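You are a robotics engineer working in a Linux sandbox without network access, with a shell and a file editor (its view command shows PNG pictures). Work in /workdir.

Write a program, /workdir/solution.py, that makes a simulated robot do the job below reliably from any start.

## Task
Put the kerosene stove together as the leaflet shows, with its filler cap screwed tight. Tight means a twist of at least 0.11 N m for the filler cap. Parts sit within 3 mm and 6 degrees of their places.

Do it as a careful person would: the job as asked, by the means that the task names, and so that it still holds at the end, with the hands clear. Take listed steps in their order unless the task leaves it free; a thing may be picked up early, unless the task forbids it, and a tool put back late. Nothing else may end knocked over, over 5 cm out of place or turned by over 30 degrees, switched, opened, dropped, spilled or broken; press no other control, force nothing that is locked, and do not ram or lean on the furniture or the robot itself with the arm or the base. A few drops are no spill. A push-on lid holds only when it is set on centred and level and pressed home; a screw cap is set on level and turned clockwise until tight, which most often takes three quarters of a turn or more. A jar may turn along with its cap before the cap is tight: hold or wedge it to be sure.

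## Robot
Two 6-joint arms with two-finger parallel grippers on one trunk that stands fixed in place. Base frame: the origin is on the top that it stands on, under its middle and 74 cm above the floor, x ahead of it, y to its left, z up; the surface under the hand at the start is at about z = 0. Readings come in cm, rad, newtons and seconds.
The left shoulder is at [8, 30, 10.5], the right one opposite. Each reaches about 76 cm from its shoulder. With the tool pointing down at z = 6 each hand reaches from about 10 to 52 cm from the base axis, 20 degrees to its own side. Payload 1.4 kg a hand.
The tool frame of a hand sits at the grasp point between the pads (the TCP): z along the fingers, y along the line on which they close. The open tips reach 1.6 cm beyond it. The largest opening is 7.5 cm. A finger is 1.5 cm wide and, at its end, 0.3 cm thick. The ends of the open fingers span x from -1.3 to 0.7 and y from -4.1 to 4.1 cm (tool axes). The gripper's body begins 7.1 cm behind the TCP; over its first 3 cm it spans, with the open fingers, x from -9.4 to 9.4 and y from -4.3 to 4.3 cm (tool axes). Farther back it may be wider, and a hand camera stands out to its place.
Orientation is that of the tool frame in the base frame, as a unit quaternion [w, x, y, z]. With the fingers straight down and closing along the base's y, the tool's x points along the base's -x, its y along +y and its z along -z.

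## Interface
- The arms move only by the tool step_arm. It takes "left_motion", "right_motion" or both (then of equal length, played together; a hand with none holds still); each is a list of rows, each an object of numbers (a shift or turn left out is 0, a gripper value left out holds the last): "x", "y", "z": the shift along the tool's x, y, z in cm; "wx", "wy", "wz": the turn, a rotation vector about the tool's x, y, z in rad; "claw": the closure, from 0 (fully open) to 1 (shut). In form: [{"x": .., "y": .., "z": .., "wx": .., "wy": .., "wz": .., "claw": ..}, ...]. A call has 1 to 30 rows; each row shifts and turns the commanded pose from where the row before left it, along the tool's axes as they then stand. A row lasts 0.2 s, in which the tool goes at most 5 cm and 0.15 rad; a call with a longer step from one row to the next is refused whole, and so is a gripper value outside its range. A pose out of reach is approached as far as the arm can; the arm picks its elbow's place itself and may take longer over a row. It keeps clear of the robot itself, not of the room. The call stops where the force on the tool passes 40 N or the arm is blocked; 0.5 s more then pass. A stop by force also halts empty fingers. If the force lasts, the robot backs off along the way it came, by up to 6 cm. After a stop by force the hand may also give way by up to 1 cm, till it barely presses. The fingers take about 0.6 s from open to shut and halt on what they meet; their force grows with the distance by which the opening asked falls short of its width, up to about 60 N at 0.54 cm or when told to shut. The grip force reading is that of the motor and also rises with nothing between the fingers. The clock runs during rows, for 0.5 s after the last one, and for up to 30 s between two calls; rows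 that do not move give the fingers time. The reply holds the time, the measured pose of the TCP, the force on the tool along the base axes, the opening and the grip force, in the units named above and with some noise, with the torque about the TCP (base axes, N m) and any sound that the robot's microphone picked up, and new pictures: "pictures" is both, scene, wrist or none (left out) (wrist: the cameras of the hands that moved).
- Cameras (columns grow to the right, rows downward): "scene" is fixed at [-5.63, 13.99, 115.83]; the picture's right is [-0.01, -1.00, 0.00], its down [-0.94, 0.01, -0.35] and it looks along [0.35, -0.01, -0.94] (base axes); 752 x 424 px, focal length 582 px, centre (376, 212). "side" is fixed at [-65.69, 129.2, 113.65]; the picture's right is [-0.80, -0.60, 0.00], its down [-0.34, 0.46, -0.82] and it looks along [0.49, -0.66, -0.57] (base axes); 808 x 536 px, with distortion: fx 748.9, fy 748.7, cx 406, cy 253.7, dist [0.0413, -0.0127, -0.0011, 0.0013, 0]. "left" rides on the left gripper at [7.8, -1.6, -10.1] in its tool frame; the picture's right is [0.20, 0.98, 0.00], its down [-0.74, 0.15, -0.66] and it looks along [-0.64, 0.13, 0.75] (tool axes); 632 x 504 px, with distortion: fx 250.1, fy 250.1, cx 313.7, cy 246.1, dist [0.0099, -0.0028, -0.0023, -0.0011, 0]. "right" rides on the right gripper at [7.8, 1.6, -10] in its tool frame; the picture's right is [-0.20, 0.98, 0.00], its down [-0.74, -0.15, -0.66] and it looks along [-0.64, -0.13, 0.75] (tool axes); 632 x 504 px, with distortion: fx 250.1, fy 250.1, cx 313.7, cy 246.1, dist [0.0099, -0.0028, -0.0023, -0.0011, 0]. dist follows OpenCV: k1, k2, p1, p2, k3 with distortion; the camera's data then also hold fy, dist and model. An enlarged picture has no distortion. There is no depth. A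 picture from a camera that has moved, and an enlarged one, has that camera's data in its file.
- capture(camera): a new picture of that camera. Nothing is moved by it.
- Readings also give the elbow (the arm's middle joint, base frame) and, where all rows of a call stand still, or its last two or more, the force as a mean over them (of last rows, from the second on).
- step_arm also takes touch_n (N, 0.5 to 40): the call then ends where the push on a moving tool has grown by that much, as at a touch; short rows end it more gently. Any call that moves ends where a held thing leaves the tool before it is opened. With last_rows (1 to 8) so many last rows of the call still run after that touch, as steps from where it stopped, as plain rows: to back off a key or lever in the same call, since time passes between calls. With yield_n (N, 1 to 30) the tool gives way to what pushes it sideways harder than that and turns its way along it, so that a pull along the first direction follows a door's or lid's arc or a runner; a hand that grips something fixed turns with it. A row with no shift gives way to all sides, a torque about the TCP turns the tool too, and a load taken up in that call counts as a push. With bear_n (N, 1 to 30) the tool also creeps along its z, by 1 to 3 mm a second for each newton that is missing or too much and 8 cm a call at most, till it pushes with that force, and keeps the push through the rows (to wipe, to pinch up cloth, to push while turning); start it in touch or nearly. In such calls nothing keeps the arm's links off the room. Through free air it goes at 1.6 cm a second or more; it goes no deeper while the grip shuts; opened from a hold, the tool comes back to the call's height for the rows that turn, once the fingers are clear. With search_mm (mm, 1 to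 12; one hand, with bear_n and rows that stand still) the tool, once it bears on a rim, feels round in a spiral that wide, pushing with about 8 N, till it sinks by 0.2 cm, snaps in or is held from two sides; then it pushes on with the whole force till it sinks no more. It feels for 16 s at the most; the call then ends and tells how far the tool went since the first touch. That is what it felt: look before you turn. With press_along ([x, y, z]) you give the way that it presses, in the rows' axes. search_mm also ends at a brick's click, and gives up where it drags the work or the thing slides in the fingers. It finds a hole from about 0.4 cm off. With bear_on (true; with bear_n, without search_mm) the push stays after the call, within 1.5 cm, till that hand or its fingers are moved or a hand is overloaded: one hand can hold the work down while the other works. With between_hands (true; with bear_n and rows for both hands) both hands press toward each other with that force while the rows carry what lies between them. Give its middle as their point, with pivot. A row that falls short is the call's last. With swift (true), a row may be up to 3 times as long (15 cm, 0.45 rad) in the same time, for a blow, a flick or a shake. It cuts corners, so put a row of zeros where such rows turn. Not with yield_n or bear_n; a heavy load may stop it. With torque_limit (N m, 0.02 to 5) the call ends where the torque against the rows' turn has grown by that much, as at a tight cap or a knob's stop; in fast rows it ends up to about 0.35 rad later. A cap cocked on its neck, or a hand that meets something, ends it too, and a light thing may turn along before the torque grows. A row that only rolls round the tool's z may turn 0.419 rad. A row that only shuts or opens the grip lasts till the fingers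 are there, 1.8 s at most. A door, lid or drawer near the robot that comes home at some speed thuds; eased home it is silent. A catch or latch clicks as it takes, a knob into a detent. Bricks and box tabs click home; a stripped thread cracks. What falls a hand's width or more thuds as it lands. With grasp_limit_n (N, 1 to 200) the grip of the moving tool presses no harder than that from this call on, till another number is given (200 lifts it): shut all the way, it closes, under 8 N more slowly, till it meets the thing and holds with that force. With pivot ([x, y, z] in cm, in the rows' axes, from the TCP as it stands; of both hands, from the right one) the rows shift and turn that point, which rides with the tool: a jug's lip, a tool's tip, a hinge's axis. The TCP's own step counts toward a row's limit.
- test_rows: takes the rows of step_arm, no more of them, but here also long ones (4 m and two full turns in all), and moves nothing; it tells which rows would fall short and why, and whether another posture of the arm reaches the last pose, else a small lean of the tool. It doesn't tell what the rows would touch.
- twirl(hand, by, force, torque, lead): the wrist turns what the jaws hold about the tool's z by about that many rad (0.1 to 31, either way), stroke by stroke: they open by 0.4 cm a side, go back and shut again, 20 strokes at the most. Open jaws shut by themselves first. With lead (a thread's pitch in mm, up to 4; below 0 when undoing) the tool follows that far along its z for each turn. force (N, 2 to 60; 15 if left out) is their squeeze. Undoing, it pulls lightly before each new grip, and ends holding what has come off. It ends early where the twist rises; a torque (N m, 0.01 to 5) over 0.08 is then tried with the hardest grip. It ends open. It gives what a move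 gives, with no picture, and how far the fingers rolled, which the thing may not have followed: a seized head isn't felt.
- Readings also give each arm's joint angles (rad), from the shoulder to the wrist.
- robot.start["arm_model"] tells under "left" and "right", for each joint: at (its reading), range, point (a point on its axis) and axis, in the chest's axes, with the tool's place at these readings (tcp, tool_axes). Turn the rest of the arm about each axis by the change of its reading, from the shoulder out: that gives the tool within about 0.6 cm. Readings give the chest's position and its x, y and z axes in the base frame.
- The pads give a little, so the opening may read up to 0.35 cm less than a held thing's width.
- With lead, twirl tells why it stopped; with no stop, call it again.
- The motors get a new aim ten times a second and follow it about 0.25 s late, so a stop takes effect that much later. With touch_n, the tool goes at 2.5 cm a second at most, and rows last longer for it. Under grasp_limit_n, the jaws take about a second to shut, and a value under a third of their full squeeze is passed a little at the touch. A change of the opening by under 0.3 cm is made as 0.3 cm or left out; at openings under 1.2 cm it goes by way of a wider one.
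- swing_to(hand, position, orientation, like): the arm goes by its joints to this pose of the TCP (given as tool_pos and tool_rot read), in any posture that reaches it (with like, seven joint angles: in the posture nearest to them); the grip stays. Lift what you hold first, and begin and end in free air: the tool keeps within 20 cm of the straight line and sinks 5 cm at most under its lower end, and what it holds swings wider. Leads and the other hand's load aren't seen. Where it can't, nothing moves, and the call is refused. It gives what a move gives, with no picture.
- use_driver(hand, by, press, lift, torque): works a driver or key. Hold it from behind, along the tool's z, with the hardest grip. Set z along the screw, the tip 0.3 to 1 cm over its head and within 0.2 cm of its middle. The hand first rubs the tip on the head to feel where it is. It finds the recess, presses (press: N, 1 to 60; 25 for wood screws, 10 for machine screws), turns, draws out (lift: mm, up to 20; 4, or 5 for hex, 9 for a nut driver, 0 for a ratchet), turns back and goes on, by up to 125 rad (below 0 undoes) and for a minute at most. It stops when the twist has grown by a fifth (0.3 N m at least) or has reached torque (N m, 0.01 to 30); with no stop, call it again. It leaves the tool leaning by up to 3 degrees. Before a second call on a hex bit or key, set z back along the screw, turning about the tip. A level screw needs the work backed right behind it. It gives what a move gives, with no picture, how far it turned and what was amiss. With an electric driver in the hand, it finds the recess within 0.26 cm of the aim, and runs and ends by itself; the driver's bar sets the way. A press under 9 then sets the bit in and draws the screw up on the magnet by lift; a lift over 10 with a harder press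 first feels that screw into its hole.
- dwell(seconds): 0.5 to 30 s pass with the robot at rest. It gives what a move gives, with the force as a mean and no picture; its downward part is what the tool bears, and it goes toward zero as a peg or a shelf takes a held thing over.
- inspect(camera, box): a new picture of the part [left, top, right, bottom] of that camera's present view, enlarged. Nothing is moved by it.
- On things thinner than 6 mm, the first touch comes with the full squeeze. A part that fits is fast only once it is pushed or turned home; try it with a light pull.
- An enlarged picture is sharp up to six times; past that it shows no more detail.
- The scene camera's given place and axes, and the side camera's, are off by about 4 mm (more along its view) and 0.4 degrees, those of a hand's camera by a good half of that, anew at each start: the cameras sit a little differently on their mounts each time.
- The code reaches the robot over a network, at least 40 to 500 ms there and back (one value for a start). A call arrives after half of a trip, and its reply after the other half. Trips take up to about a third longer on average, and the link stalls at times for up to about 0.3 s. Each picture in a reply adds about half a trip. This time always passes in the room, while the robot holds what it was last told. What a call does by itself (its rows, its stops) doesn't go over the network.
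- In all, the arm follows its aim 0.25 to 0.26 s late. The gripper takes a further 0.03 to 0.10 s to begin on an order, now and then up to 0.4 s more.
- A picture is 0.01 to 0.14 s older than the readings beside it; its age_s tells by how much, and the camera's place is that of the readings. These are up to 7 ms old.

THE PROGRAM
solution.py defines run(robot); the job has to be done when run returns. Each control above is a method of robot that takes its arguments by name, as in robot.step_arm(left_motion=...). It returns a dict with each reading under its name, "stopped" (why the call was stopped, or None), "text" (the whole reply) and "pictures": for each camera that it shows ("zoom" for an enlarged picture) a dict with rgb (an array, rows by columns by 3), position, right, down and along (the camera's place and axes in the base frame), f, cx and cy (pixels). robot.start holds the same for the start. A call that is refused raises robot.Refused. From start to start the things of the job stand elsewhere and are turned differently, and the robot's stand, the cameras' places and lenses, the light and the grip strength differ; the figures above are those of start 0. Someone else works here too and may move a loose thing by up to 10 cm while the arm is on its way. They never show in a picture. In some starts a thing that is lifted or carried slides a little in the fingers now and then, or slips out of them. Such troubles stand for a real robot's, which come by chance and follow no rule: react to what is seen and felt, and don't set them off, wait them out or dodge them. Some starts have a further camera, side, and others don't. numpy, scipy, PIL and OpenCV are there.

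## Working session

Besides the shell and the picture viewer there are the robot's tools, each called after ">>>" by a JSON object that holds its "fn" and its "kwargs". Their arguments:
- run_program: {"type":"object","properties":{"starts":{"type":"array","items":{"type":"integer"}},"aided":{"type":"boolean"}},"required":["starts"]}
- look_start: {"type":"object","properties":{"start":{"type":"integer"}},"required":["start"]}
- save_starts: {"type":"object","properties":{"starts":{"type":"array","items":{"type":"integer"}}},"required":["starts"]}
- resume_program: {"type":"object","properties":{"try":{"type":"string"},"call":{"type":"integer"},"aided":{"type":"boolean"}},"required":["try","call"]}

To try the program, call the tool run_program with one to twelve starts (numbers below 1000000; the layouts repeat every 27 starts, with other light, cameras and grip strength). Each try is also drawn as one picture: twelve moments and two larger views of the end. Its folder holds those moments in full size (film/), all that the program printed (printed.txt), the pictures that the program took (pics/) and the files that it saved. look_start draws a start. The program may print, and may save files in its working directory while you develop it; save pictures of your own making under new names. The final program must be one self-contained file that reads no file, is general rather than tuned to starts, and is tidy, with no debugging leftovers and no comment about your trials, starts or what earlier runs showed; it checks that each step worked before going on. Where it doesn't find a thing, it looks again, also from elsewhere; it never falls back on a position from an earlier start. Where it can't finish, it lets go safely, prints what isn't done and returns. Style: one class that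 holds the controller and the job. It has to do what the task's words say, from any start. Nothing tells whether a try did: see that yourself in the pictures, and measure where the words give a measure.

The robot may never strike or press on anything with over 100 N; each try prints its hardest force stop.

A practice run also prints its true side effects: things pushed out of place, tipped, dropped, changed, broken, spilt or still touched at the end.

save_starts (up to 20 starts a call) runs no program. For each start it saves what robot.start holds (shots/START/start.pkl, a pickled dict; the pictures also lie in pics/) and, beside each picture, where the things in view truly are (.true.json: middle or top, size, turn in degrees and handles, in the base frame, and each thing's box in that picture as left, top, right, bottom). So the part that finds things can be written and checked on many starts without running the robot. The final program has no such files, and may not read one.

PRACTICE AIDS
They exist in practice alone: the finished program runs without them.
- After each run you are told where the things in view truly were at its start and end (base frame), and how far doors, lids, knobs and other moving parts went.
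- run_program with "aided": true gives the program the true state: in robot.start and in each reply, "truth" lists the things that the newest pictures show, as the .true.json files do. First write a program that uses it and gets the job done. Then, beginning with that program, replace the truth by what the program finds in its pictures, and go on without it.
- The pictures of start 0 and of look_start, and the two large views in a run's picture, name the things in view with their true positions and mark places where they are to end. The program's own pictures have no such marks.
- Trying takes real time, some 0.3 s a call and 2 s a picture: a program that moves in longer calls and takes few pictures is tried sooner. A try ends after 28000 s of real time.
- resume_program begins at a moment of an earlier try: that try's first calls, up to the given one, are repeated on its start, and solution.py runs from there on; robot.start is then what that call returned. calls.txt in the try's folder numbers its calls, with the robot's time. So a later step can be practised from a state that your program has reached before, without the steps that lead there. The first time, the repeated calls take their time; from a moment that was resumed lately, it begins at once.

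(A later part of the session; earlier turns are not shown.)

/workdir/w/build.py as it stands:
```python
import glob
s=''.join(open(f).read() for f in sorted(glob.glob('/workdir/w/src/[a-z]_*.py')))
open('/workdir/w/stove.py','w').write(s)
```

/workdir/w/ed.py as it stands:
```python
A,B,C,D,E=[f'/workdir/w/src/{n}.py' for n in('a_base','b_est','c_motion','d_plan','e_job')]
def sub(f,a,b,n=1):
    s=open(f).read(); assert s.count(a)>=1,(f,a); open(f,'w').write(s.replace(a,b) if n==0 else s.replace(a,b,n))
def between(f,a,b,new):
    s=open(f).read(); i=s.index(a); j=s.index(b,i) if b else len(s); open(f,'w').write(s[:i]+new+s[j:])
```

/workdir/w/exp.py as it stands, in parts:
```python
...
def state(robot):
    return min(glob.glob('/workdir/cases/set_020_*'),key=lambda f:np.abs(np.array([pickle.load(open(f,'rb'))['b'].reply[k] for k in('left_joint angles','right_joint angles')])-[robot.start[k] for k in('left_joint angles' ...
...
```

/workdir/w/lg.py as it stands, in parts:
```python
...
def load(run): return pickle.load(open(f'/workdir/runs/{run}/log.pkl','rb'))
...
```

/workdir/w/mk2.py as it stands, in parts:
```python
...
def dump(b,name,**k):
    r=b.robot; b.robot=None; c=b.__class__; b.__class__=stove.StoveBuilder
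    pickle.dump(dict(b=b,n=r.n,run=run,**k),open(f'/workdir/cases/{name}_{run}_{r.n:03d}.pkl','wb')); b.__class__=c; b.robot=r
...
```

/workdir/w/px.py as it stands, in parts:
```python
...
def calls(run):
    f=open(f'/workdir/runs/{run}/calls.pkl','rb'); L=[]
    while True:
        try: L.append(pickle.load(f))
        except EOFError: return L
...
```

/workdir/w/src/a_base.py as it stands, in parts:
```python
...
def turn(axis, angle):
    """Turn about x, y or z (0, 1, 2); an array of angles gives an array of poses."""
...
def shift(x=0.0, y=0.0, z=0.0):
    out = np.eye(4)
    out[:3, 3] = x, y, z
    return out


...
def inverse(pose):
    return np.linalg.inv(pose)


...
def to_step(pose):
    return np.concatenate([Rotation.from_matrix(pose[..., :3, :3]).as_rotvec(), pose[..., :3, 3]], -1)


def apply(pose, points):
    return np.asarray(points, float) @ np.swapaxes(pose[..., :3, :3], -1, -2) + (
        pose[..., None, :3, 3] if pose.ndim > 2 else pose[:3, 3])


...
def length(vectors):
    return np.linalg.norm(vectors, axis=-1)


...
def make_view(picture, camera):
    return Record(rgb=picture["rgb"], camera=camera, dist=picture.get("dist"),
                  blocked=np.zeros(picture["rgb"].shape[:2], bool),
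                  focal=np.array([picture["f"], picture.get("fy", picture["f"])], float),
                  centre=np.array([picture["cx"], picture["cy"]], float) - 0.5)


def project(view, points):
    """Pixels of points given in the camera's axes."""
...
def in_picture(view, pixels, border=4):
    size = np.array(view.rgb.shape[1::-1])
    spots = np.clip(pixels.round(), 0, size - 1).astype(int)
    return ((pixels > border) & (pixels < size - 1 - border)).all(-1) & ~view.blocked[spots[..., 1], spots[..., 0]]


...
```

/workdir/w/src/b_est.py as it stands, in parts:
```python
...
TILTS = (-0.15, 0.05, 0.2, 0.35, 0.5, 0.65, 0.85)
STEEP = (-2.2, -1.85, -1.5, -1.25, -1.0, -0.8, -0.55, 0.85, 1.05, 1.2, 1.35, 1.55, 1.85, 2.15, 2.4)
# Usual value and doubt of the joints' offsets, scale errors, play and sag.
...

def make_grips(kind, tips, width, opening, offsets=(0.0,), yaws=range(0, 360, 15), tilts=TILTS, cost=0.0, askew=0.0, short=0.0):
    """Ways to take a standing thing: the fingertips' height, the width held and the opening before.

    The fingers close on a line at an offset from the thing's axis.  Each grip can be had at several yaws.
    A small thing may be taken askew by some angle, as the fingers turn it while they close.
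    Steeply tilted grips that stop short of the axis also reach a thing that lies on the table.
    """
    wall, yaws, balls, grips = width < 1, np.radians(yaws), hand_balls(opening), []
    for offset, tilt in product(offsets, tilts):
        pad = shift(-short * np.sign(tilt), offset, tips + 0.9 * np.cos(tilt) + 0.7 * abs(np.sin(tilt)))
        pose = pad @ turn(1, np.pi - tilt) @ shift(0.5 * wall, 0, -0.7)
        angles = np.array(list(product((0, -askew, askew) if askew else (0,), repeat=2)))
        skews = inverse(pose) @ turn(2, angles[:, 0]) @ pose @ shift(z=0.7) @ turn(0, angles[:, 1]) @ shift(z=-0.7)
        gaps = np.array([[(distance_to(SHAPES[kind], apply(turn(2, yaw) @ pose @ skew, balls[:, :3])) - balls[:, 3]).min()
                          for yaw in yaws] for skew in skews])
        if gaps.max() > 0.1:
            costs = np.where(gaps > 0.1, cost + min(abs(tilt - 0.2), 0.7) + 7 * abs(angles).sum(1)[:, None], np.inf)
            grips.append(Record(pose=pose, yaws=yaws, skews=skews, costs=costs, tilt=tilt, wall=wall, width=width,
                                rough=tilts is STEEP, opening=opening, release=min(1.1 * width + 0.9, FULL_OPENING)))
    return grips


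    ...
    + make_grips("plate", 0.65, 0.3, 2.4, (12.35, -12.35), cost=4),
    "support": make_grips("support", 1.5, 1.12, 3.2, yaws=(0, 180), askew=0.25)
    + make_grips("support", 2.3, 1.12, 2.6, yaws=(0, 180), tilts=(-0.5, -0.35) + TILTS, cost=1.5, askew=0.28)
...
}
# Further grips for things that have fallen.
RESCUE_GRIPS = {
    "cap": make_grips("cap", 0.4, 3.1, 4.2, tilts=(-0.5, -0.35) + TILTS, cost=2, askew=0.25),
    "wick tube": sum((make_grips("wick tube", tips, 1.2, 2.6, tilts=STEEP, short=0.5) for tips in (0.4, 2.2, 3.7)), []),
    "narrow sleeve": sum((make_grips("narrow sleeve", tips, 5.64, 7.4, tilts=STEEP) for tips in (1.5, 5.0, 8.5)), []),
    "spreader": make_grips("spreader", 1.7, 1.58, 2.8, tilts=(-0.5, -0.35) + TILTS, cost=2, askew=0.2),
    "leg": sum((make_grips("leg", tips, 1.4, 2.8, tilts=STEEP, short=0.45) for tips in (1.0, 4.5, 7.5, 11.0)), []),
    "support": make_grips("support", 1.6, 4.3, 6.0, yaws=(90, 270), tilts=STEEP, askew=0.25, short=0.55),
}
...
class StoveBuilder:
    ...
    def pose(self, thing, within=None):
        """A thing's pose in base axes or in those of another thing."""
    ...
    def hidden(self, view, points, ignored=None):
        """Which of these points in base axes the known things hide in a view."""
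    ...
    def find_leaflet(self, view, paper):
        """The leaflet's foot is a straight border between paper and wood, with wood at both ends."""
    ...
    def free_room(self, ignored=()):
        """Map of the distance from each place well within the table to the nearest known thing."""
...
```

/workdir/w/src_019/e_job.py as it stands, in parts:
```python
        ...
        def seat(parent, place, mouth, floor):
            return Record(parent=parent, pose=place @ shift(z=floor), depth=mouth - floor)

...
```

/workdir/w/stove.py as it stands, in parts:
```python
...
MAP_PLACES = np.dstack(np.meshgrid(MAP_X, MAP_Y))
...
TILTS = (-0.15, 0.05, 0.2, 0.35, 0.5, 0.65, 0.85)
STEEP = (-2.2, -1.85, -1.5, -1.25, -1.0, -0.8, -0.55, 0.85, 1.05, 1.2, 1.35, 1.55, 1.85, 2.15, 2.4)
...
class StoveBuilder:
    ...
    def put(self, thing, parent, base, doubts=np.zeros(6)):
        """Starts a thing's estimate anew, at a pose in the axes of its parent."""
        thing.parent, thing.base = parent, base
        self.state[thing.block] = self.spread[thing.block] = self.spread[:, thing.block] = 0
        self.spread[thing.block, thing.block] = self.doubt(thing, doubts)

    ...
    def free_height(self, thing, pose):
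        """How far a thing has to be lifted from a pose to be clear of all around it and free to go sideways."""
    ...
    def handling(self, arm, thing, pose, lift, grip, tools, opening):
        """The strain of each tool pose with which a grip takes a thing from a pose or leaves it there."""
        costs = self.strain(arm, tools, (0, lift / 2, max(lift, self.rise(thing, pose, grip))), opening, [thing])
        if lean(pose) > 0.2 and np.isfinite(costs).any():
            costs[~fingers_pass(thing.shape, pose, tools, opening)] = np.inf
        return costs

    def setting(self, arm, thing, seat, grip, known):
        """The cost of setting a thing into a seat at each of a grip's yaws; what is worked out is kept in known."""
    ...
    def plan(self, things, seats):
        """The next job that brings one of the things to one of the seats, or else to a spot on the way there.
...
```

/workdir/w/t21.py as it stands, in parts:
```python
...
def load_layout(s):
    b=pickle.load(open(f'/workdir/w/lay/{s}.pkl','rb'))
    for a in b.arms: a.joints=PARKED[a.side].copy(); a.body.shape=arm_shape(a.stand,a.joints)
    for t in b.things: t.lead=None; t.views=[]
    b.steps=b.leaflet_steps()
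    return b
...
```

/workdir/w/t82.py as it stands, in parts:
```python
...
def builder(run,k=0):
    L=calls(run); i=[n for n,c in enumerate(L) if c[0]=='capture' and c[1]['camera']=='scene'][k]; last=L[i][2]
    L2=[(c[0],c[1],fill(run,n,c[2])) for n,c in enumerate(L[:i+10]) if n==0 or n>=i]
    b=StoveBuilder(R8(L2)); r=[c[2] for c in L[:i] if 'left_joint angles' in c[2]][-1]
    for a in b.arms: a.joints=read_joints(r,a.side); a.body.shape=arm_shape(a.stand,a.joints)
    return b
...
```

View /tmp/m.png

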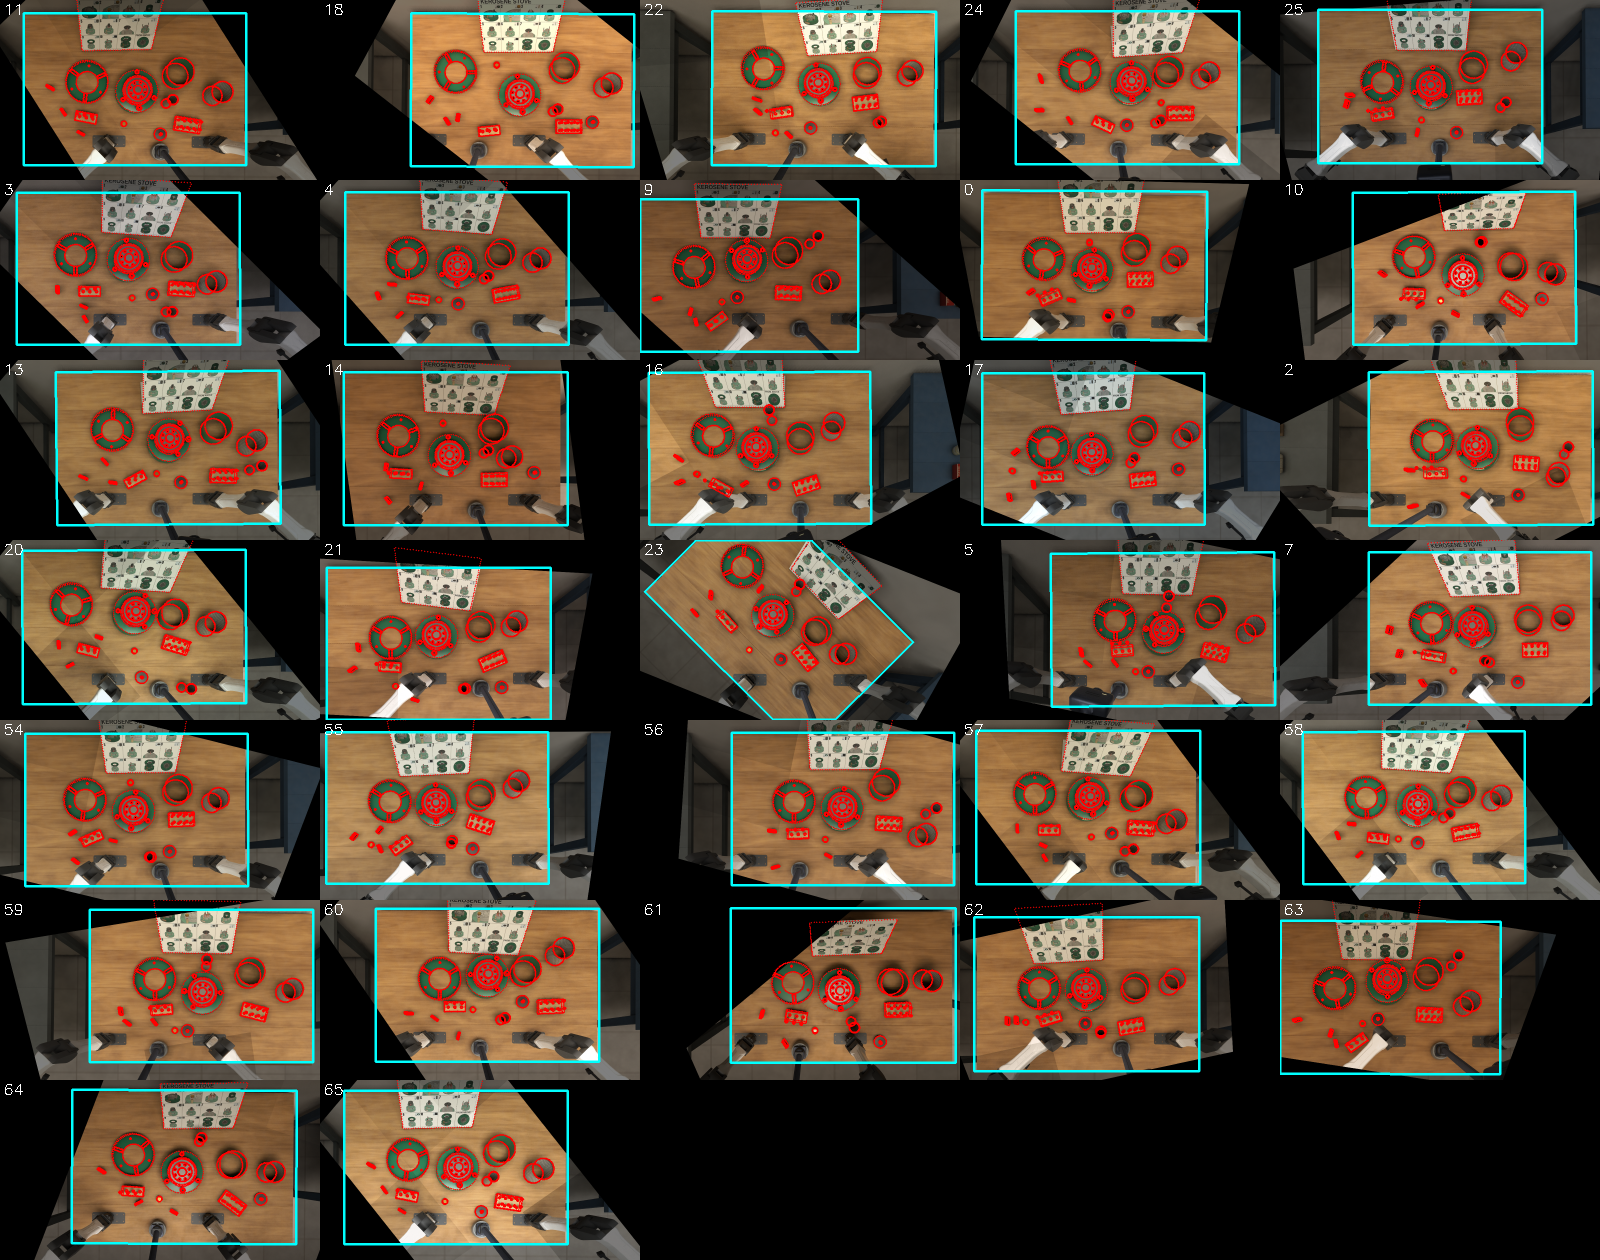

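```bash
cd /workdir/w; python3 - <<'E'
from ed import *
between(B,'        _, labels, sizes, _ = cv2.connectedComponentsWithStats(wooden)','        self.find_leaflet(','''        left, top, width, height, _ = max(cv2.connectedComponentsWithStats(wooden)[2][1:], key=lambda patch: patch[-1])
        self.table = np.zeros_like(wooden)
        self.table[top:top + height, left:left + width] = 1
''')
between(E,'    def seek(self, thing):','            for _ in range(4):','''    def stations(self, thing):
        """Places at which to look for a thing: around where it last was, or else first where the scene camera is blind."""
        room = self.free_room()[::10, ::10]
        places = np.insert(MAP_PLACES[::10, ::10][room > 1], 2, 0, 1)
        if thing.last.any():
            yield from [thing.last * (1, 1, 0.4)] * 3
            odds = np.exp(-length(places - thing.last) / 15)
        else:
            view = make_view(self.robot.start["pictures"]["scene"], self.scene)
            shown = in_picture(view, project(view, apply(inverse(self.pose(self.scene)), places)), 15) & ~self.hidden(view, places)
            odds = np.where(shown, 0.1, 1) * np.exp(-room[room > 1] / 15)
        odds *= (places[:, 0] > -3) & (np.min([length(places - arm.stand[:3, 3]) for arm in self.arms], 0) < 62)
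        nearness = np.exp(-(length(places - places[:, None]) / 15) ** 4)
        for _ in range(18):
            best = (nearness @ odds).argmax()
            odds *= 1 - 0.9 * nearness[best]
            yield places[best]

    def seek(self, thing):
        """Looks for a thing with the free hands' cameras; tells whether it was found.

        A lead that a view gives is followed up from other sides.
        """
        eyes = [self.pose(self.scene)[:3, 3]]
        for station in self.stations(thing):
''')
E
python3 build.py; cat > t85.py <<'E'
from t82 import *
import collections
D=collections.defaultdict(list)
for f in sorted(glob.glob('/tmp/sup/*.pkl')):
    b=pickle.load(open(f,'rb')); D[int(f.split('start')[1][:-4])%27].append((f[9:-4],b))
for k,v in sorted(D.items()):
    v=list({n.split('start')[1]:b for n,b in v}.items())
    if len(v)>1:
        a,b=v[0][1],v[1][1]; print(k,*[(a.pose(x)[:2,3]-b.pose(y)[:2,3]).round(1) for x,y in zip(a.loose[:4],b.loose[:4])])
for run in ('020_start0','024_start61','024_start62','024_start56'):
    b=pickle.load(open(f'/tmp/sup/{run}.pkl','rb')); b.robot=builder(run).robot
    t=[t for t in b.loose if t.base is None][0]; print(run,t.kind,[p[:2].round().astype(int).tolist() for p in b.stations(t)][:10])
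E
python3 t85.py
```

```text
0 [-0.   0.7] [0.2 0.7] [-0.5  0.8] [-0.6  0.6]
2 [0.1 0.7] [0.3 0.7] [-0.3  0.9] [-0.1  0.9]
3 [-0.5 -0.5] [-0.6 -0.5] [-0.4 -0.7] [-0.3 -0.5]
4 [-0.6 -0.5] [-0.3 -0.6] [-0.8 -0.6] [-1.  -0.5]
5 [-0.8 -0.3] [-0.9 -0.2] [-0.7 -0.2] [-0.6 -0.2]
7 [-0.7  0.8] [-0.6  0.8] [-0.6  1. ] [-0.7  0.9]
9 [1.1 0.6] [1.  0.5] [1.4 0.7] [1.4 0.9]
10 [-0.6 -0.6] [-1.2 -0.4] [-0.2 -0.5] [ 0.2 -0.6]
11 [-1.3  0.6] [-1.2  0.6] [-1.4  0.7] [-1.4  0.6]
020_start0 support [[6, 45], [6, -42], [48, -27], [48, 18], [15, 0], [12, 33], [36, -36], [54, -12], [27, 63], [15, -21]]
024_start61 support [[51, 21], [36, 27], [57, 6], [0, -33], [36, -69], [18, -18], [0, 27], [18, 9], [57, 27], [27, -39]]
024_start62 support [[3, 45], [45, -24], [6, -42], [48, 18], [45, -3], [9, 57], [15, 9], [36, -36], [12, -18], [30, 69]]
024_start56 spreader [[3, -45], [27, -78], [48, -30], [54, -57], [0, 27], [12, -12], [24, 21], [9, -51], [51, 21], [12, -75]]
```

```bash
cd /workdir/w; python3 - <<'E'
from ed import *
sub(B,"cost=0.0, askew=0.0, short=0.0):","cost=0.0,\n               swivels=(), cants=(), short=0.0):")
sub(B,"    A small thing may be taken askew by some angle, as the fingers turn it while they close.\n","    A small thing may be taken askew, as the fingers turn it while they close: swivelled about its axis, or canted.\n")
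sub(B,"np.array(list(product((0, -askew, askew) if askew else (0,), repeat=2)))","np.array(list(product(*([0, *some, *np.negative(some)] for some in (swivels, cants)))))")
between(B,'    "support": make_grips("support", 1.5, 1.12','}\n# Further grips','''    "support": make_grips("support", 1.5, 1.12, 3.2, yaws=(0, 180), swivels=(0.25,), cants=(0.25,))
    + make_grips("support", 2.3, 1.12, 2.6, yaws=(0, 180), tilts=MORE_TILTS, cost=1.5, swivels=(0.28,), cants=(0.28,))
    + make_grips("support", 2.0, 1.12, 4.4, yaws=(0, 180), tilts=MORE_TILTS, cost=1.5, swivels=(0.45, 0.65))
    + make_grips("support", 2.0, 4.3, 6.2, yaws=(90, 270), tilts=MORE_TILTS, cost=1.5),
''')
sub(B,'tilts=(-0.5, -0.35) + TILTS, cost=2, askew=0.25)','tilts=MORE_TILTS, cost=2, cants=(0.25,))')
sub(B,'tilts=(-0.5, -0.35) + TILTS, cost=2, askew=0.2)','tilts=MORE_TILTS, cost=2, cants=(0.2,))')
sub(B,'tilts=STEEP, askew=0.25, short=0.55)','tilts=STEEP, swivels=(0.25,), cants=(0.25,), short=0.55)')
sub(B,'STEEP = (','MORE_TILTS = (-0.5, -0.35) + TILTS\nSTEEP = (')
E
python3 build.py; mkdir -p lay_old; cp lay/*.pkl lay_old/; python3 - <<'E'
from t82 import *
for f in sorted(glob.glob('/tmp/sup/*.pkl')):
    b=pickle.load(open(f,'rb'))
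    if all(map(b.known,b.things)) and '020_start23' not in f: pickle.dump(b,open(f"lay/{int(f.split('start')[1][:-4])%27}.pkl",'wb'))
E
cat > t86.py <<'E'
"""supports only, with the rest assembled. t86.py part parts seed jitter spin"""
from t21 import *
seed,jit,spin=int(sys.argv[3]),float(sys.argv[4]),float(sys.argv[5])
for s in (list(map(int,sys.argv[6:])) or list(range(27)))[int(sys.argv[1])::int(sys.argv[2])]:
    b=load_layout(s); rnd=np.random.default_rng(seed*100+s); G=shift(*rnd.normal(0,jit,2)); t0=time.time()
    for t in b.loose+[b.leaflet]:
        if t.parent is None: t.base=G@t.base
    for t in b.supports: t.base=t.base@turn(2,rnd.uniform(-spin,spin))
    for a in b.arms: b.state[a.errors][3:6]=rnd.normal(0,.04*bool(jit),3)
    for things,seats in b.steps[:-1]:
        for t,x in zip(things,seats): b.put(t,x.parent,x.pose); t.seat=x
    things,seats=map(list,b.steps[-1]); o=''
    for n in range(8):
        if not things: break
        try: p=b.plan(things,seats)
        except Trouble: o+=' NONE'+str([to_step(b.pose(t))[2:5].round(1).tolist() for t in things]); break
        k=[i for i,x in enumerate(p.grip.skews) if np.allclose(x,p.skew)][0]; R=to_step(p.hold@p.skew@inverse(p.hold))
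        o+=' %s%.0f/%.1f/%s'%(p.arm.side[0],p.cost,p.grip.tilt,'E' if p.grip.width>3 else 'F')+('(%.2f,%.2f)'%(R[2],length(R[:2])) if k else '')+('' if p.seat in seats else '>')
        b.put(p.thing,p.seat.parent,p.target)
        if p.seat in seats: things.remove(p.thing); seats.remove(p.seat)
    print(s,'%.0fs'%(time.time()-t0),o,flush=True)
E
(python3 t86.py 0 2 0 0 0 > /tmp/a0.txt 2>&1 &); timeout 560 python3 t86.py 1 2 0 0 0 > /tmp/a1.txt 2>&1; sleep 15; cat /tmp/a0.txt /tmp/a1.txt | sort -n
```

```text
0 4s  l4/0.7/F l6/0.5/E r11/0.7/F> l3/0.7/F
1 1s  l4/0.7/F l4/0.7/F l5/0.8/F
2 4s  r6/0.8/F(0.25,0.00) r4/0.7/F r14/-0.3/F> r5/0.7/E
3 1s  l6/0.7/F(-0.15,0.20) l6/0.7/E l4/0.7/F
4 1s  l4/0.7/F l4/0.7/F l6/0.7/E
5 2s  r4/0.7/F r6/0.7/E r6/0.7/F(0.15,0.20)
6 3s  l4/0.7/F r7/0.8/F(0.19,0.16) l12/0.2/F> r6/0.7/E
7 4s  r6/0.7/E r8/0.7/F(-0.40,0.20) l10/0.2/F> r4/0.7/F
8 1s  l4/0.7/F l6/0.7/E l4/0.7/F
9 1s  l4/0.8/F l5/0.7/E l5/0.7/E
10 2s  r6/0.5/E l6/0.8/E r10/0.7/F(-0.65,0.00)
11 1s  l4/0.7/F l6/0.5/E l4/0.8/F
12 1s  l4/0.7/F l4/0.8/F l6/0.7/F(0.25,0.00)
13 3s  l4/0.7/F l7/0.8/E l15/0.2/F(0.05,0.25)> r6/0.7/E
14 2s  l4/0.7/F l5/0.7/E l16/0.1/F(-0.01,0.25)> r6/0.8/E
15 1s  l4/0.8/F l5/0.7/E l8/0.7/F(0.40,0.20)
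16 2s  l4/0.7/F l4/0.7/F l18/0.3/F(-0.37,0.26)> l4/0.8/F
17 1s  l4/0.7/F l5/0.7/E l5/0.8/F
18 2s  r6/0.7/E r4/0.7/F r7/0.8/E
19 1s  l4/0.8/F l4/0.7/F l6/0.7/E
20 1s  l5/0.8/F l3/0.5/F l6/0.7/E
21 1s  l4/0.7/F l4/0.8/F l9/0.7/F(-0.45,0.00)
22 2s  r4/0.8/F r6/0.7/E r4/0.7/F
23 1s  l4/0.8/F l4/0.7/F l7/0.8/E
24 1s  l6/0.7/E l6/0.7/E r7/0.8/E
25 2s  l4/0.8/F l4/0.7/F l5/0.7/E
26 2s  l4/0.7/F l4/0.7/F r27/0.8/F(0.21,0.18)> l5/0.7/E
```

```bash
cd /workdir/w; (for k in 1 2 3 4 5 6; do python3 t86.py 0 1 $k 0.8 0.05; done > /tmp/a0.txt 2>&1 &); for k in 7 8 9 10; do timeout 200 python3 t86.py 0 1 $k 1.5 3; done > /tmp/a1.txt 2>&1; sleep 100; wc -l /tmp/a0.txt /tmp/a1.txt; grep -E "NONE|Err| [lr](1[6-9]|[2-9][0-9])/" /tmp/a0.txt | sort -n; echo; grep -E "NONE|Err" /tmp/a1.txt | sort -n
```

```text
  161 /tmp/a0.txt
  108 /tmp/a1.txt
  269 total
2 3s  r4/0.7/F r7/0.7/F(0.25,0.00) r16/-0.3/F> r5/0.7/E
3 3s  l6/0.7/E l4/0.7/F l27/0.7/F(-0.45,0.22)> l4/0.8/F
6 12s  l4/0.7/F l12/0.2/F> r6/0.7/E NONE[[0.9, 19.5, 27.2]]
6 13s  l4/0.7/F l12/0.2/F> r6/0.7/E NONE[[0.9, 19.4, 26.9]]
6 13s  l4/0.7/F l12/0.2/F> r6/0.7/E NONE[[0.9, 20.1, 26.1]]
14 1s  l4/0.7/F l5/0.7/E NONE[[2.9, 13.9, 34.9]]
14 2s  l4/0.5/F l5/0.5/E l16/0.1/F(-0.01,0.25)> r6/0.8/E
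14 2s  l4/0.5/F l5/0.5/E l16/0.1/F(-0.01,0.25)> r6/0.8/E
14 2s  l4/0.7/F l5/0.7/E l16/-0.1/F(0.04,0.25)> r6/0.8/E
14 2s  l4/0.7/F l5/0.7/E l16/0.1/F(-0.01,0.25)> r6/0.8/E
16 1s  l4/0.7/F l4/0.7/F NONE[[2.1, 13.3, 33.2]]
16 2s  l4/0.8/F l4/0.7/F l19/0.1/F(-0.26,0.28)> l4/0.8/F
16 3s  l4/0.7/F l4/0.7/F r19/0.8/F(-0.45,0.00)> l6/0.7/E
21 2s  l4/0.8/F l5/0.8/F l18/0.7/F(-0.45,0.00)
26 1s  l4/0.7/F l4/0.7/F NONE[[1.6, 12.0, 31.4]]
26 1s  l4/0.7/F l4/0.7/F NONE[[1.6, 13.0, 31.6]]
26 2s  l4/0.7/F l4/0.7/F r21/0.8/F(0.49,0.19)> l5/0.7/E

2 3s  r4/0.7/F r7/0.7/E NONE[[-0.0, 7.7, -17.5]]
5 14s  r4/0.7/F r6/0.7/E NONE[[-1.1, 22.1, 22.6]]
5 14s  r4/0.8/F r6/0.7/E NONE[[0.2, 15.5, 18.5]]
6 13s  l4/0.7/F r6/0.7/E NONE[[0.6, 21.1, 26.2]]
6 14s  l4/0.7/F l12/0.2/F> r6/0.8/E NONE[[2.4, 20.8, 28.0]]
7 2s  r4/0.7/F r6/0.8/E NONE[[-2.2, 3.5, 5.2]]
7 2s  r6/0.7/E r5/0.8/F NONE[[-1.2, 2.3, 7.1]]
16 1s  l4/0.7/F l4/0.7/F NONE[[2.6, 14.1, 32.9]]
25 2s  l4/0.7/F l4/0.7/F NONE[[3.0, 9.5, 16.5]]
26 1s  l4/0.7/F l4/0.7/F NONE[[-1.2, 11.5, 32.1]]
26 1s  l4/0.7/F l4/0.7/F NONE[[3.1, 10.9, 29.1]]
```

```bash
cd /workdir/w; python3 - <<'E'
import json,glob,numpy as np
from px import *
for s in range(12):
    o=[]
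    for k in (s,s+27):
        t=json.load(open(glob.glob(f'/workdir/shots/{k}/pics/*scene*.true.json')[0]))
        if isinstance(t,dict): t=[v for v in t.values() if isinstance(v,list)][0]
        o.append([ {a:b for a,b in x.items() if a in('middle','centre','position','turn','yaw')} for x in t if 'tank' in str(x)])
    r=calls(f'024_start{s+54}')[0][2]
    o.append([(x['centre'],x['yaw']) for x in r['truth'] if 'tank' in x['name']])
    print(s,*o)
E
```

```text
0 [{'centre': [35.1, 16.1, 5.2], 'yaw': -97.0}] [{'centre': [35.1, 16.1, 5.2], 'yaw': -97.0}] [([35.1, 16.1, 5.2], -97.0)]
1 [{'centre': [37.6, 25.7, 5.2], 'yaw': -89.0}] [{'centre': [37.6, 25.7, 5.2], 'yaw': -89.0}] [([37.6, 25.7, 5.2], -89.0)]
2 [{'centre': [36.0, -24.4, 5.2], 'yaw': -95.0}] [{'centre': [36.0, -24.4, 5.2], 'yaw': -95.0}] [([36.0, -24.4, 5.2], -95.0)]
3 [{'centre': [40.9, 19.7, 5.2], 'yaw': -82.0}] [{'centre': [40.9, 19.7, 5.2], 'yaw': -82.0}] [([40.9, 19.7, 5.2], -82.0)]
4 [{'centre': [36.8, 14.5, 5.2], 'yaw': -91.0}] [{'centre': [36.8, 14.5, 5.2], 'yaw': -91.0}] [([36.8, 14.5, 5.2], -91.0)]
5 [{'centre': [33.2, -25.5, 5.2], 'yaw': 178.0}] [{'centre': [33.2, -25.5, 5.2], 'yaw': 178.0}] [([33.2, -25.5, 5.2], 178.0)]
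6 [{'centre': [41.8, -4.0, 5.2], 'yaw': 2.0}] [{'centre': [41.8, -4.0, 5.2], 'yaw': 2.0}] [([41.8, -4.0, 5.2], 2.0)]
7 [{'centre': [36.4, -22.8, 5.2], 'yaw': -89.0}] [{'centre': [36.4, -22.8, 5.2], 'yaw': -89.0}] [([36.4, -22.8, 5.2], -89.0)]
8 [{'centre': [34.0, 20.4, 5.2], 'yaw': -94.0}] [{'centre': [34.0, 20.4, 5.2], 'yaw': -94.0}] [([34.0, 20.4, 5.2], -94.0)]
9 [{'centre': [39.7, 31.8, 5.2], 'yaw': 91.0}] [{'centre': [39.7, 31.8, 5.2], 'yaw': 91.0}] [([39.7, 31.8, 5.2], 91.0)]
10 [{'centre': [34.1, -14.0, 5.2], 'yaw': -88.0}] [{'centre': [34.1, -14.0, 5.2], 'yaw': -88.0}] [([34.1, -14.0, 5.2], -88.0)]
11 [{'centre': [35.1, 14.6, 5.2], 'yaw': -86.0}] [{'centre': [35.1, 14.6, 5.2], 'yaw': -86.0}] [([35.1, 14.6, 5.2], -86.0)]
```

```bash
cd /workdir/w; grep -n "JOINT_LOW\b.*=\|def wrist_reach" -A3 src/a_base.py | head -20; cat > t87.py <<'E'
from t21 import *
T=np.round(np.arange(-.8,1.45,.1),2)
G={'F':make_grips("support",2.3,1.12,2.6,yaws=(0,180),tilts=T),'E':make_grips("support",2.0,4.3,6.2,yaws=(90,270),tilts=T)}
for s in map(int,sys.argv[1:]):
    b=load_layout(s)
    for things,seats in b.steps[:-1]:
        for t,x in zip(things,seats): b.put(t,x.parent,x.pose); t.seat=x
    out=[]
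    for seat in b.steps[-1][1]:
        o=[]
        for a in b.arms:
            for k,gs in G.items():
                c=[(g.tilt,b.setting(a,b.supports[0],seat,g,{}).min()) for g in gs]; c=[x for x in c if x[1]<99]
                if c: o.append('%s%s %.1f..%.1f(%.0f@%.1f)'%(a.side[0],k,c[0][0],c[-1][0],*min(c,key=lambda x:x[1])[::-1]))
        out.append(' '.join(o))
    print(s,' | '.join(out))
E
python3 t87.py 6 7 10 13 14 18 22 24
```

```text
107:JOINT_LOW = np.array([-2.58, -1.536, 0.4, -1.536, -1.45, -2.059])
108-JOINT_HIGH = np.array([2.58, 2.059, 3.0, 1.536, 1.45, 2.059])
109-JOINT_GIVE = np.array([0.01, 0.01, 0.016, 0.083, 0.09, 0.12]) / 100
110-JOINT_SCATTER = np.array([0.002, 0.002, 0.002, 0.0015, 0.0012, 0.0015])
--
162:    return np.nan_to_num(np.minimum(joints - JOINT_LOW, JOINT_HIGH - joints).min(-1), nan=-1.0)
163-
164-
165-def gravity_load(joints):
--
194:def wrist_reach(joints):
195-    """Distance of the wrist from the axis of the arm's base; near zero, rows cannot steer the arm."""
196-    upper, fore, pitch = np.moveaxis(np.cumsum(joints[..., 1:4], -1), -1, 0)
197-    return SHOULDER_OFFSET + UPPER_ARM * np.sin(upper) + FOREARM * np.sin(fore - ELBOW_BEND) + WRIST * np.sin(pitch)
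6 lE 0.9..1.4(2@1.0) rF 0.9..1.0(2@1.0) | lF 0.6..1.4(1@0.9) rE 0.6..1.4(2@1.0) | lE 1.3..1.4(5@1.3) rE 0.6..1.4(2@0.9)
7 rF -0.8..1.0(2@1.0) rE 0.5..1.4(2@0.8) | lE 1.0..1.4(2@1.0) rF 0.6..1.0(1@0.9) rE -0.7..1.4(2@-0.7) | lE 1.0..1.4(2@1.0) rF 0.5..1.4(1@0.8)
10 rE 0.5..1.4(2@0.9) | lE 0.7..1.4(2@1.0) rF 0.6..1.0(1@0.9) | lE 0.7..1.4(2@1.0) rF -0.8..1.4(1@0.8) rE 0.8..1.4(3@1.0)
13 lE 0.9..1.4(2@1.0) rF 0.8..1.0(1@0.9) | lF 0.5..1.4(1@0.9) rE 0.5..1.4(2@1.0) | lE 1.2..1.4(5@1.2) rF -0.8..1.4(4@1.1) rE 0.6..1.4(2@0.8)
14 lF 0.5..1.0(1@0.9) rE 0.8..1.4(2@1.0) | lE 0.5..1.4(2@0.8) | lF 0.9..0.9(11@0.9) rE 0.8..1.4(2@1.0)
18 rF -0.8..1.0(2@0.9) rE 0.6..1.4(2@0.8) | lF 1.2..1.4(4@1.3) lE 1.0..1.4(2@1.0) rF 0.6..1.0(1@0.8) rE -0.7..1.4(2@-0.7) | lE 1.0..1.4(2@1.0) rF 0.6..0.9(1@0.7)
22 rE 0.6..1.4(2@0.9) | lE 0.8..1.4(2@1.0) rF 0.7..1.0(1@0.9) rE 1.0..1.4(5@1.1) | lE 0.8..1.4(2@1.0) rF 0.5..1.4(1@0.8)
24 lF 1.0..1.0(2@1.0) rE 0.5..1.4(2@1.0) | lE 0.6..1.4(2@1.0) rF 0.8..1.0(1@0.9) | lF -0.8..1.4(2@-0.8) lE 0.6..1.4(2@0.9) rF -0.8..1.4(1@0.8) rE -0.7..1.4(2@0.8)
```

```bash
cd /workdir/w; cat > t88.py <<'E'
from t21 import *
T=np.round(np.arange(-1.3,1.05,.1),2)
G=make_grips("support",2.3,1.12,4.4,yaws=(0,180),tilts=T,swivels=(.15,.3,.45,.6,.75,.9),cants=(.15,.3,.45))+make_grips("support",2.3,4.3,6.0,yaws=(90,270),tilts=T,cants=(.15,.3,.45))
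for s,x,y in ((14,14,35),(16,13,33),(26,12,31),(7,4,8),(2,8,-17)):
    b=load_layout(s)
    for things,seats in b.steps[:-1]:
        for t,z in zip(things,seats): b.put(t,z.parent,z.pose); t.seat=z
    t=min(b.supports,key=lambda t:length(b.pose(t)[:2,3]-(x,y))); at=b.pose(t); print(s,to_step(at)[2:5],'rack',to_step(b.pose(b.leg_rack))[2:5],'tank',b.pose(b.tank)[:2,3])
    for u in b.supports:
        if u is not t: u.base=None
    for a in b.arms:
        o=''
        for g in G:
            tools=(at@turn(2,g.yaws)@g.pose@g.skews[:,None]).reshape(-1,4,4); c=b.handling(a,t,at,b.free_height(t,at),g,tools,g.opening).reshape(g.costs.shape)+0*g.costs
            c=np.nan_to_num(c,nan=np.inf,posinf=np.inf).min(1)
            if c.min()<99:
                ang=np.array(list(product([0,.15,.3,.45,.6,.75,.9,-.15,-.3,-.45,-.6,-.75,-.9] if g.width<2 else [0],[0,.15,.3,.45,-.15,-.3,-.45]))); k=(c+4*abs(ang).sum(1)).argmin()
                o+=' %s%.1f:n%d c%.0f(%.2f,%.2f)'%('FE'[g.width>2],g.tilt,(c<99).sum(),c[k],*ang[k])
        print('  ',a.side,o)
E
python3 t88.py 2>&1 | grep -v Warn | cut -c1-700
```

```text
  tools=(at@turn(2,g.yaws)@g.pose@g.skews[:,None]).reshape(-1,4,4); c=b.handling(a,t,at,b.free_height(t,at),g,tools,g.opening).reshape(g.costs.shape)+0*g.costs
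14 [ 2.887 14.513 35.195] rack [ 1.521 21.635 46.916] tank [31.895 18.586]
   left  F-0.9:n2 c11(0.30,0.00) F-0.8:n4 c2(0.30,0.00) F-0.7:n7 c2(0.00,0.30) F-0.6:n9 c1(0.00,0.30) F-0.5:n7 c1(0.00,0.30) F-0.4:n14 c1(0.00,0.30) F-0.3:n14 c1(0.00,0.30) F-0.2:n16 c1(0.00,0.30) F-0.1:n23 c1(0.00,0.30) F0.0:n24 c1(0.00,0.30) F0.1:n23 c2(0.00,0.30) F0.2:n21 c1(0.00,0.45) F0.3:n14 c2(0.00,0.45) F0.4:n7 c2(-0.15,0.45) F0.5:n4 c11(-0.30,0.45) E-0.5:n1 c11(0.00,-0.15) E-0.4:n1 c2(0.00,-0.30) E-0.3:n2 c1(0.00,-0.30) E-0.2:n2 c1(0.00,-0.30) E-0.1:n2 c1(0.00,-0.30) E0.0:n2 c1(0.00,-0.30) E0.1:n2 c1(0.00,-0.45) E0.2:n1 c2(0.00,-0.45)
   right 
16 [ 2.167 15.41  32.753] rack [ 1.072 13.195 46.632] tank [34.608 24.287]
   left  F-0.6:n8 c2(-0.45,-0.15) F-0.5:n8 c2(-0.45,-0.15) F-0.4:n7 c1(-0.60,-0.15) F-0.3:n5 c2(-0.60,-0.15) F-0.2:n4 c2(-0.75,-0.15) F-0.1:n6 c2(-0.60,-0.30) F0.0:n9 c2(-0.30,-0.30) F0.1:n8 c2(0.30,0.45) F0.2:n5 c2(0.15,0.45) F0.3:n8 c2(0.00,0.45) F0.4:n5 c10(0.00,0.45) F0.5:n1 c12(0.30,0.45) E-0.9:n1 c13(0.00,0.15) E-0.8:n3 c2(0.00,0.15) E-0.7:n1 c12(0.00,0.00)
   right  F0.8:n6 c3(-0.30,0.00) F0.9:n5 c3(-0.45,0.00) F1.0:n4 c2(-0.45,0.00)
26 [ 1.584 12.881 31.132] rack [ 1.759 19.803 42.602] tank [35.64  15.486]
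   left 
   right 
7 [0.575 4.149 9.372] rack [ 1.409 20.005  2.785] tank [ 36.167 -22.3  ]
   left  F-0.9:n14 c2(-0.15,0.00) F-0.8:n39 c1(-0.15,0.00) F-0.7:n40 c1(-0.15,0.00) F-0.6:n40 c1(-0.15,0.00) F-0.5:n40 c1(-0.15,0.00) F-0.4:n41 c1(-0.15,0.00) F-0.3:n42 c1(0.00,0.00) F-0.2:n40 c1(-0.15,0.00) F-0.1:n34 c1(-0.15,0.00) F0.0:n36 c1(-0.30,0.00) F0.1:n36 c1(-0.30,0.00) F0.2:n38 c1(-0.30,0.00) F0.3:n59 c1(0.00,-0.30) F0.4:n54 c1(0.00,-0.15) F0.5:n54 c1(0.00,0.00) F0.6:n46 c1(0.00,0.00) F0.7:n44 c1(0.00,0.00) F0.8:n35 c1(0.00,0.00) F0.9:n30 c1(0.00,0.00) F1.0:n20 c2(0.00,0.00) E-0.8:n1 c3(0.00,0.30) E-0.7:n2 c2(0.00,0.30) E-0.6:n2 c2(0.00,0.30) E-0.5:n1 c2(0.00,0.30) E-0.4:n1 c3(0.00,0.30) E-0.3:n3 c3(0.00,0.15) E-0.2:n2 c3(0.00,0.30) E-0.1:n1 c2(0.00,0.45) E0.0:n2 c2(0.00,0.45) E0.
   right  F-0.9:n8 c3(-0.75,0.00) F-0.8:n18 c3(-0.75,0.00) F-0.7:n19 c2(-0.45,0.00) F-0.6:n23 c2(0.00,-0.30) F-0.5:n26 c2(0.00,-0.30) F-0.4:n27 c2(0.00,-0.15) F-0.3:n29 c2(0.00,-0.15) F-0.2:n31 c2(0.00,0.00) F-0.1:n25 c2(-0.15,0.00) F0.0:n24 c2(-0.15,0.00) F0.1:n22 c1(-0.30,0.00) F0.2:n17 c1(-0.30,0.00) F0.3:n19 c1(-0.30,0.00) F0.4:n17 c2(0.00,0.15) F0.5:n17 c2(0.00,0.15) F0.6:n11 c2(-0.45,0.00) F0.7:n12 c2(-0.45,0.00) F0.8:n4 c12(-0.60,0.00) E-0.2:n1 c11(0.00,0.15) E-0.1:n2 c2(0.00,0.00) E0.0:n4 c1(0.00,0.00) E0.1:n5 c1(0.00,0.00) E0.2:n6 c1(0.00,0.00) E0.3:n5 c2(0.00,0.00) E0.4:n4 c1(0.00,-0.15) E0.5:n3 c2(0.00,-0.15) E0.6:n3 c2(0.00,-0.15) E0.7:n3 c2(0.00,-0.30) E0.8:n1 c2(0.00,-0.15) E0.
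2 [  1.047   8.599 -15.897] rack [ 1.604 21.51   1.695] tank [ 35.146 -23.903]
   left  F0.2:n7 c4(0.30,0.30) F0.3:n17 c3(0.45,0.15) F0.4:n25 c2(0.45,0.00) F0.5:n29 c2(0.30,0.00) F0.6:n30 c2(0.30,0.00) F0.7:n27 c2(0.15,0.00) F0.8:n24 c2(0.15,0.00) F0.9:n21 c2(0.15,0.00) F1.0:n15 c2(0.15,0.00)
   right  F-0.9:n3 c3(-0.75,0.00) F-0.8:n15 c3(-0.30,-0.30) F-0.7:n31 c2(0.00,-0.30) F-0.6:n49 c1(0.00,0.00) F-0.5:n62 c1(0.00,0.00) F-0.4:n66 c1(0.00,0.00) F-0.3:n64 c1(0.00,0.00) F-0.2:n56 c1(0.00,0.15) F-0.1:n35 c1(0.00,0.30) F0.0:n26 c1(-0.15,0.30) F0.1:n24 c1(-0.15,0.30) F0.2:n19 c1(-0.15,0.30) F0.3:n14 c2(-0.15,0.30) F0.4:n8 c3(-0.15,0.30) F0.5:n6 c3(-0.15,0.45) F0.6:n4 c3(-0.45,0.45) F0.7:n1 c12(-0.45,0.45)
```

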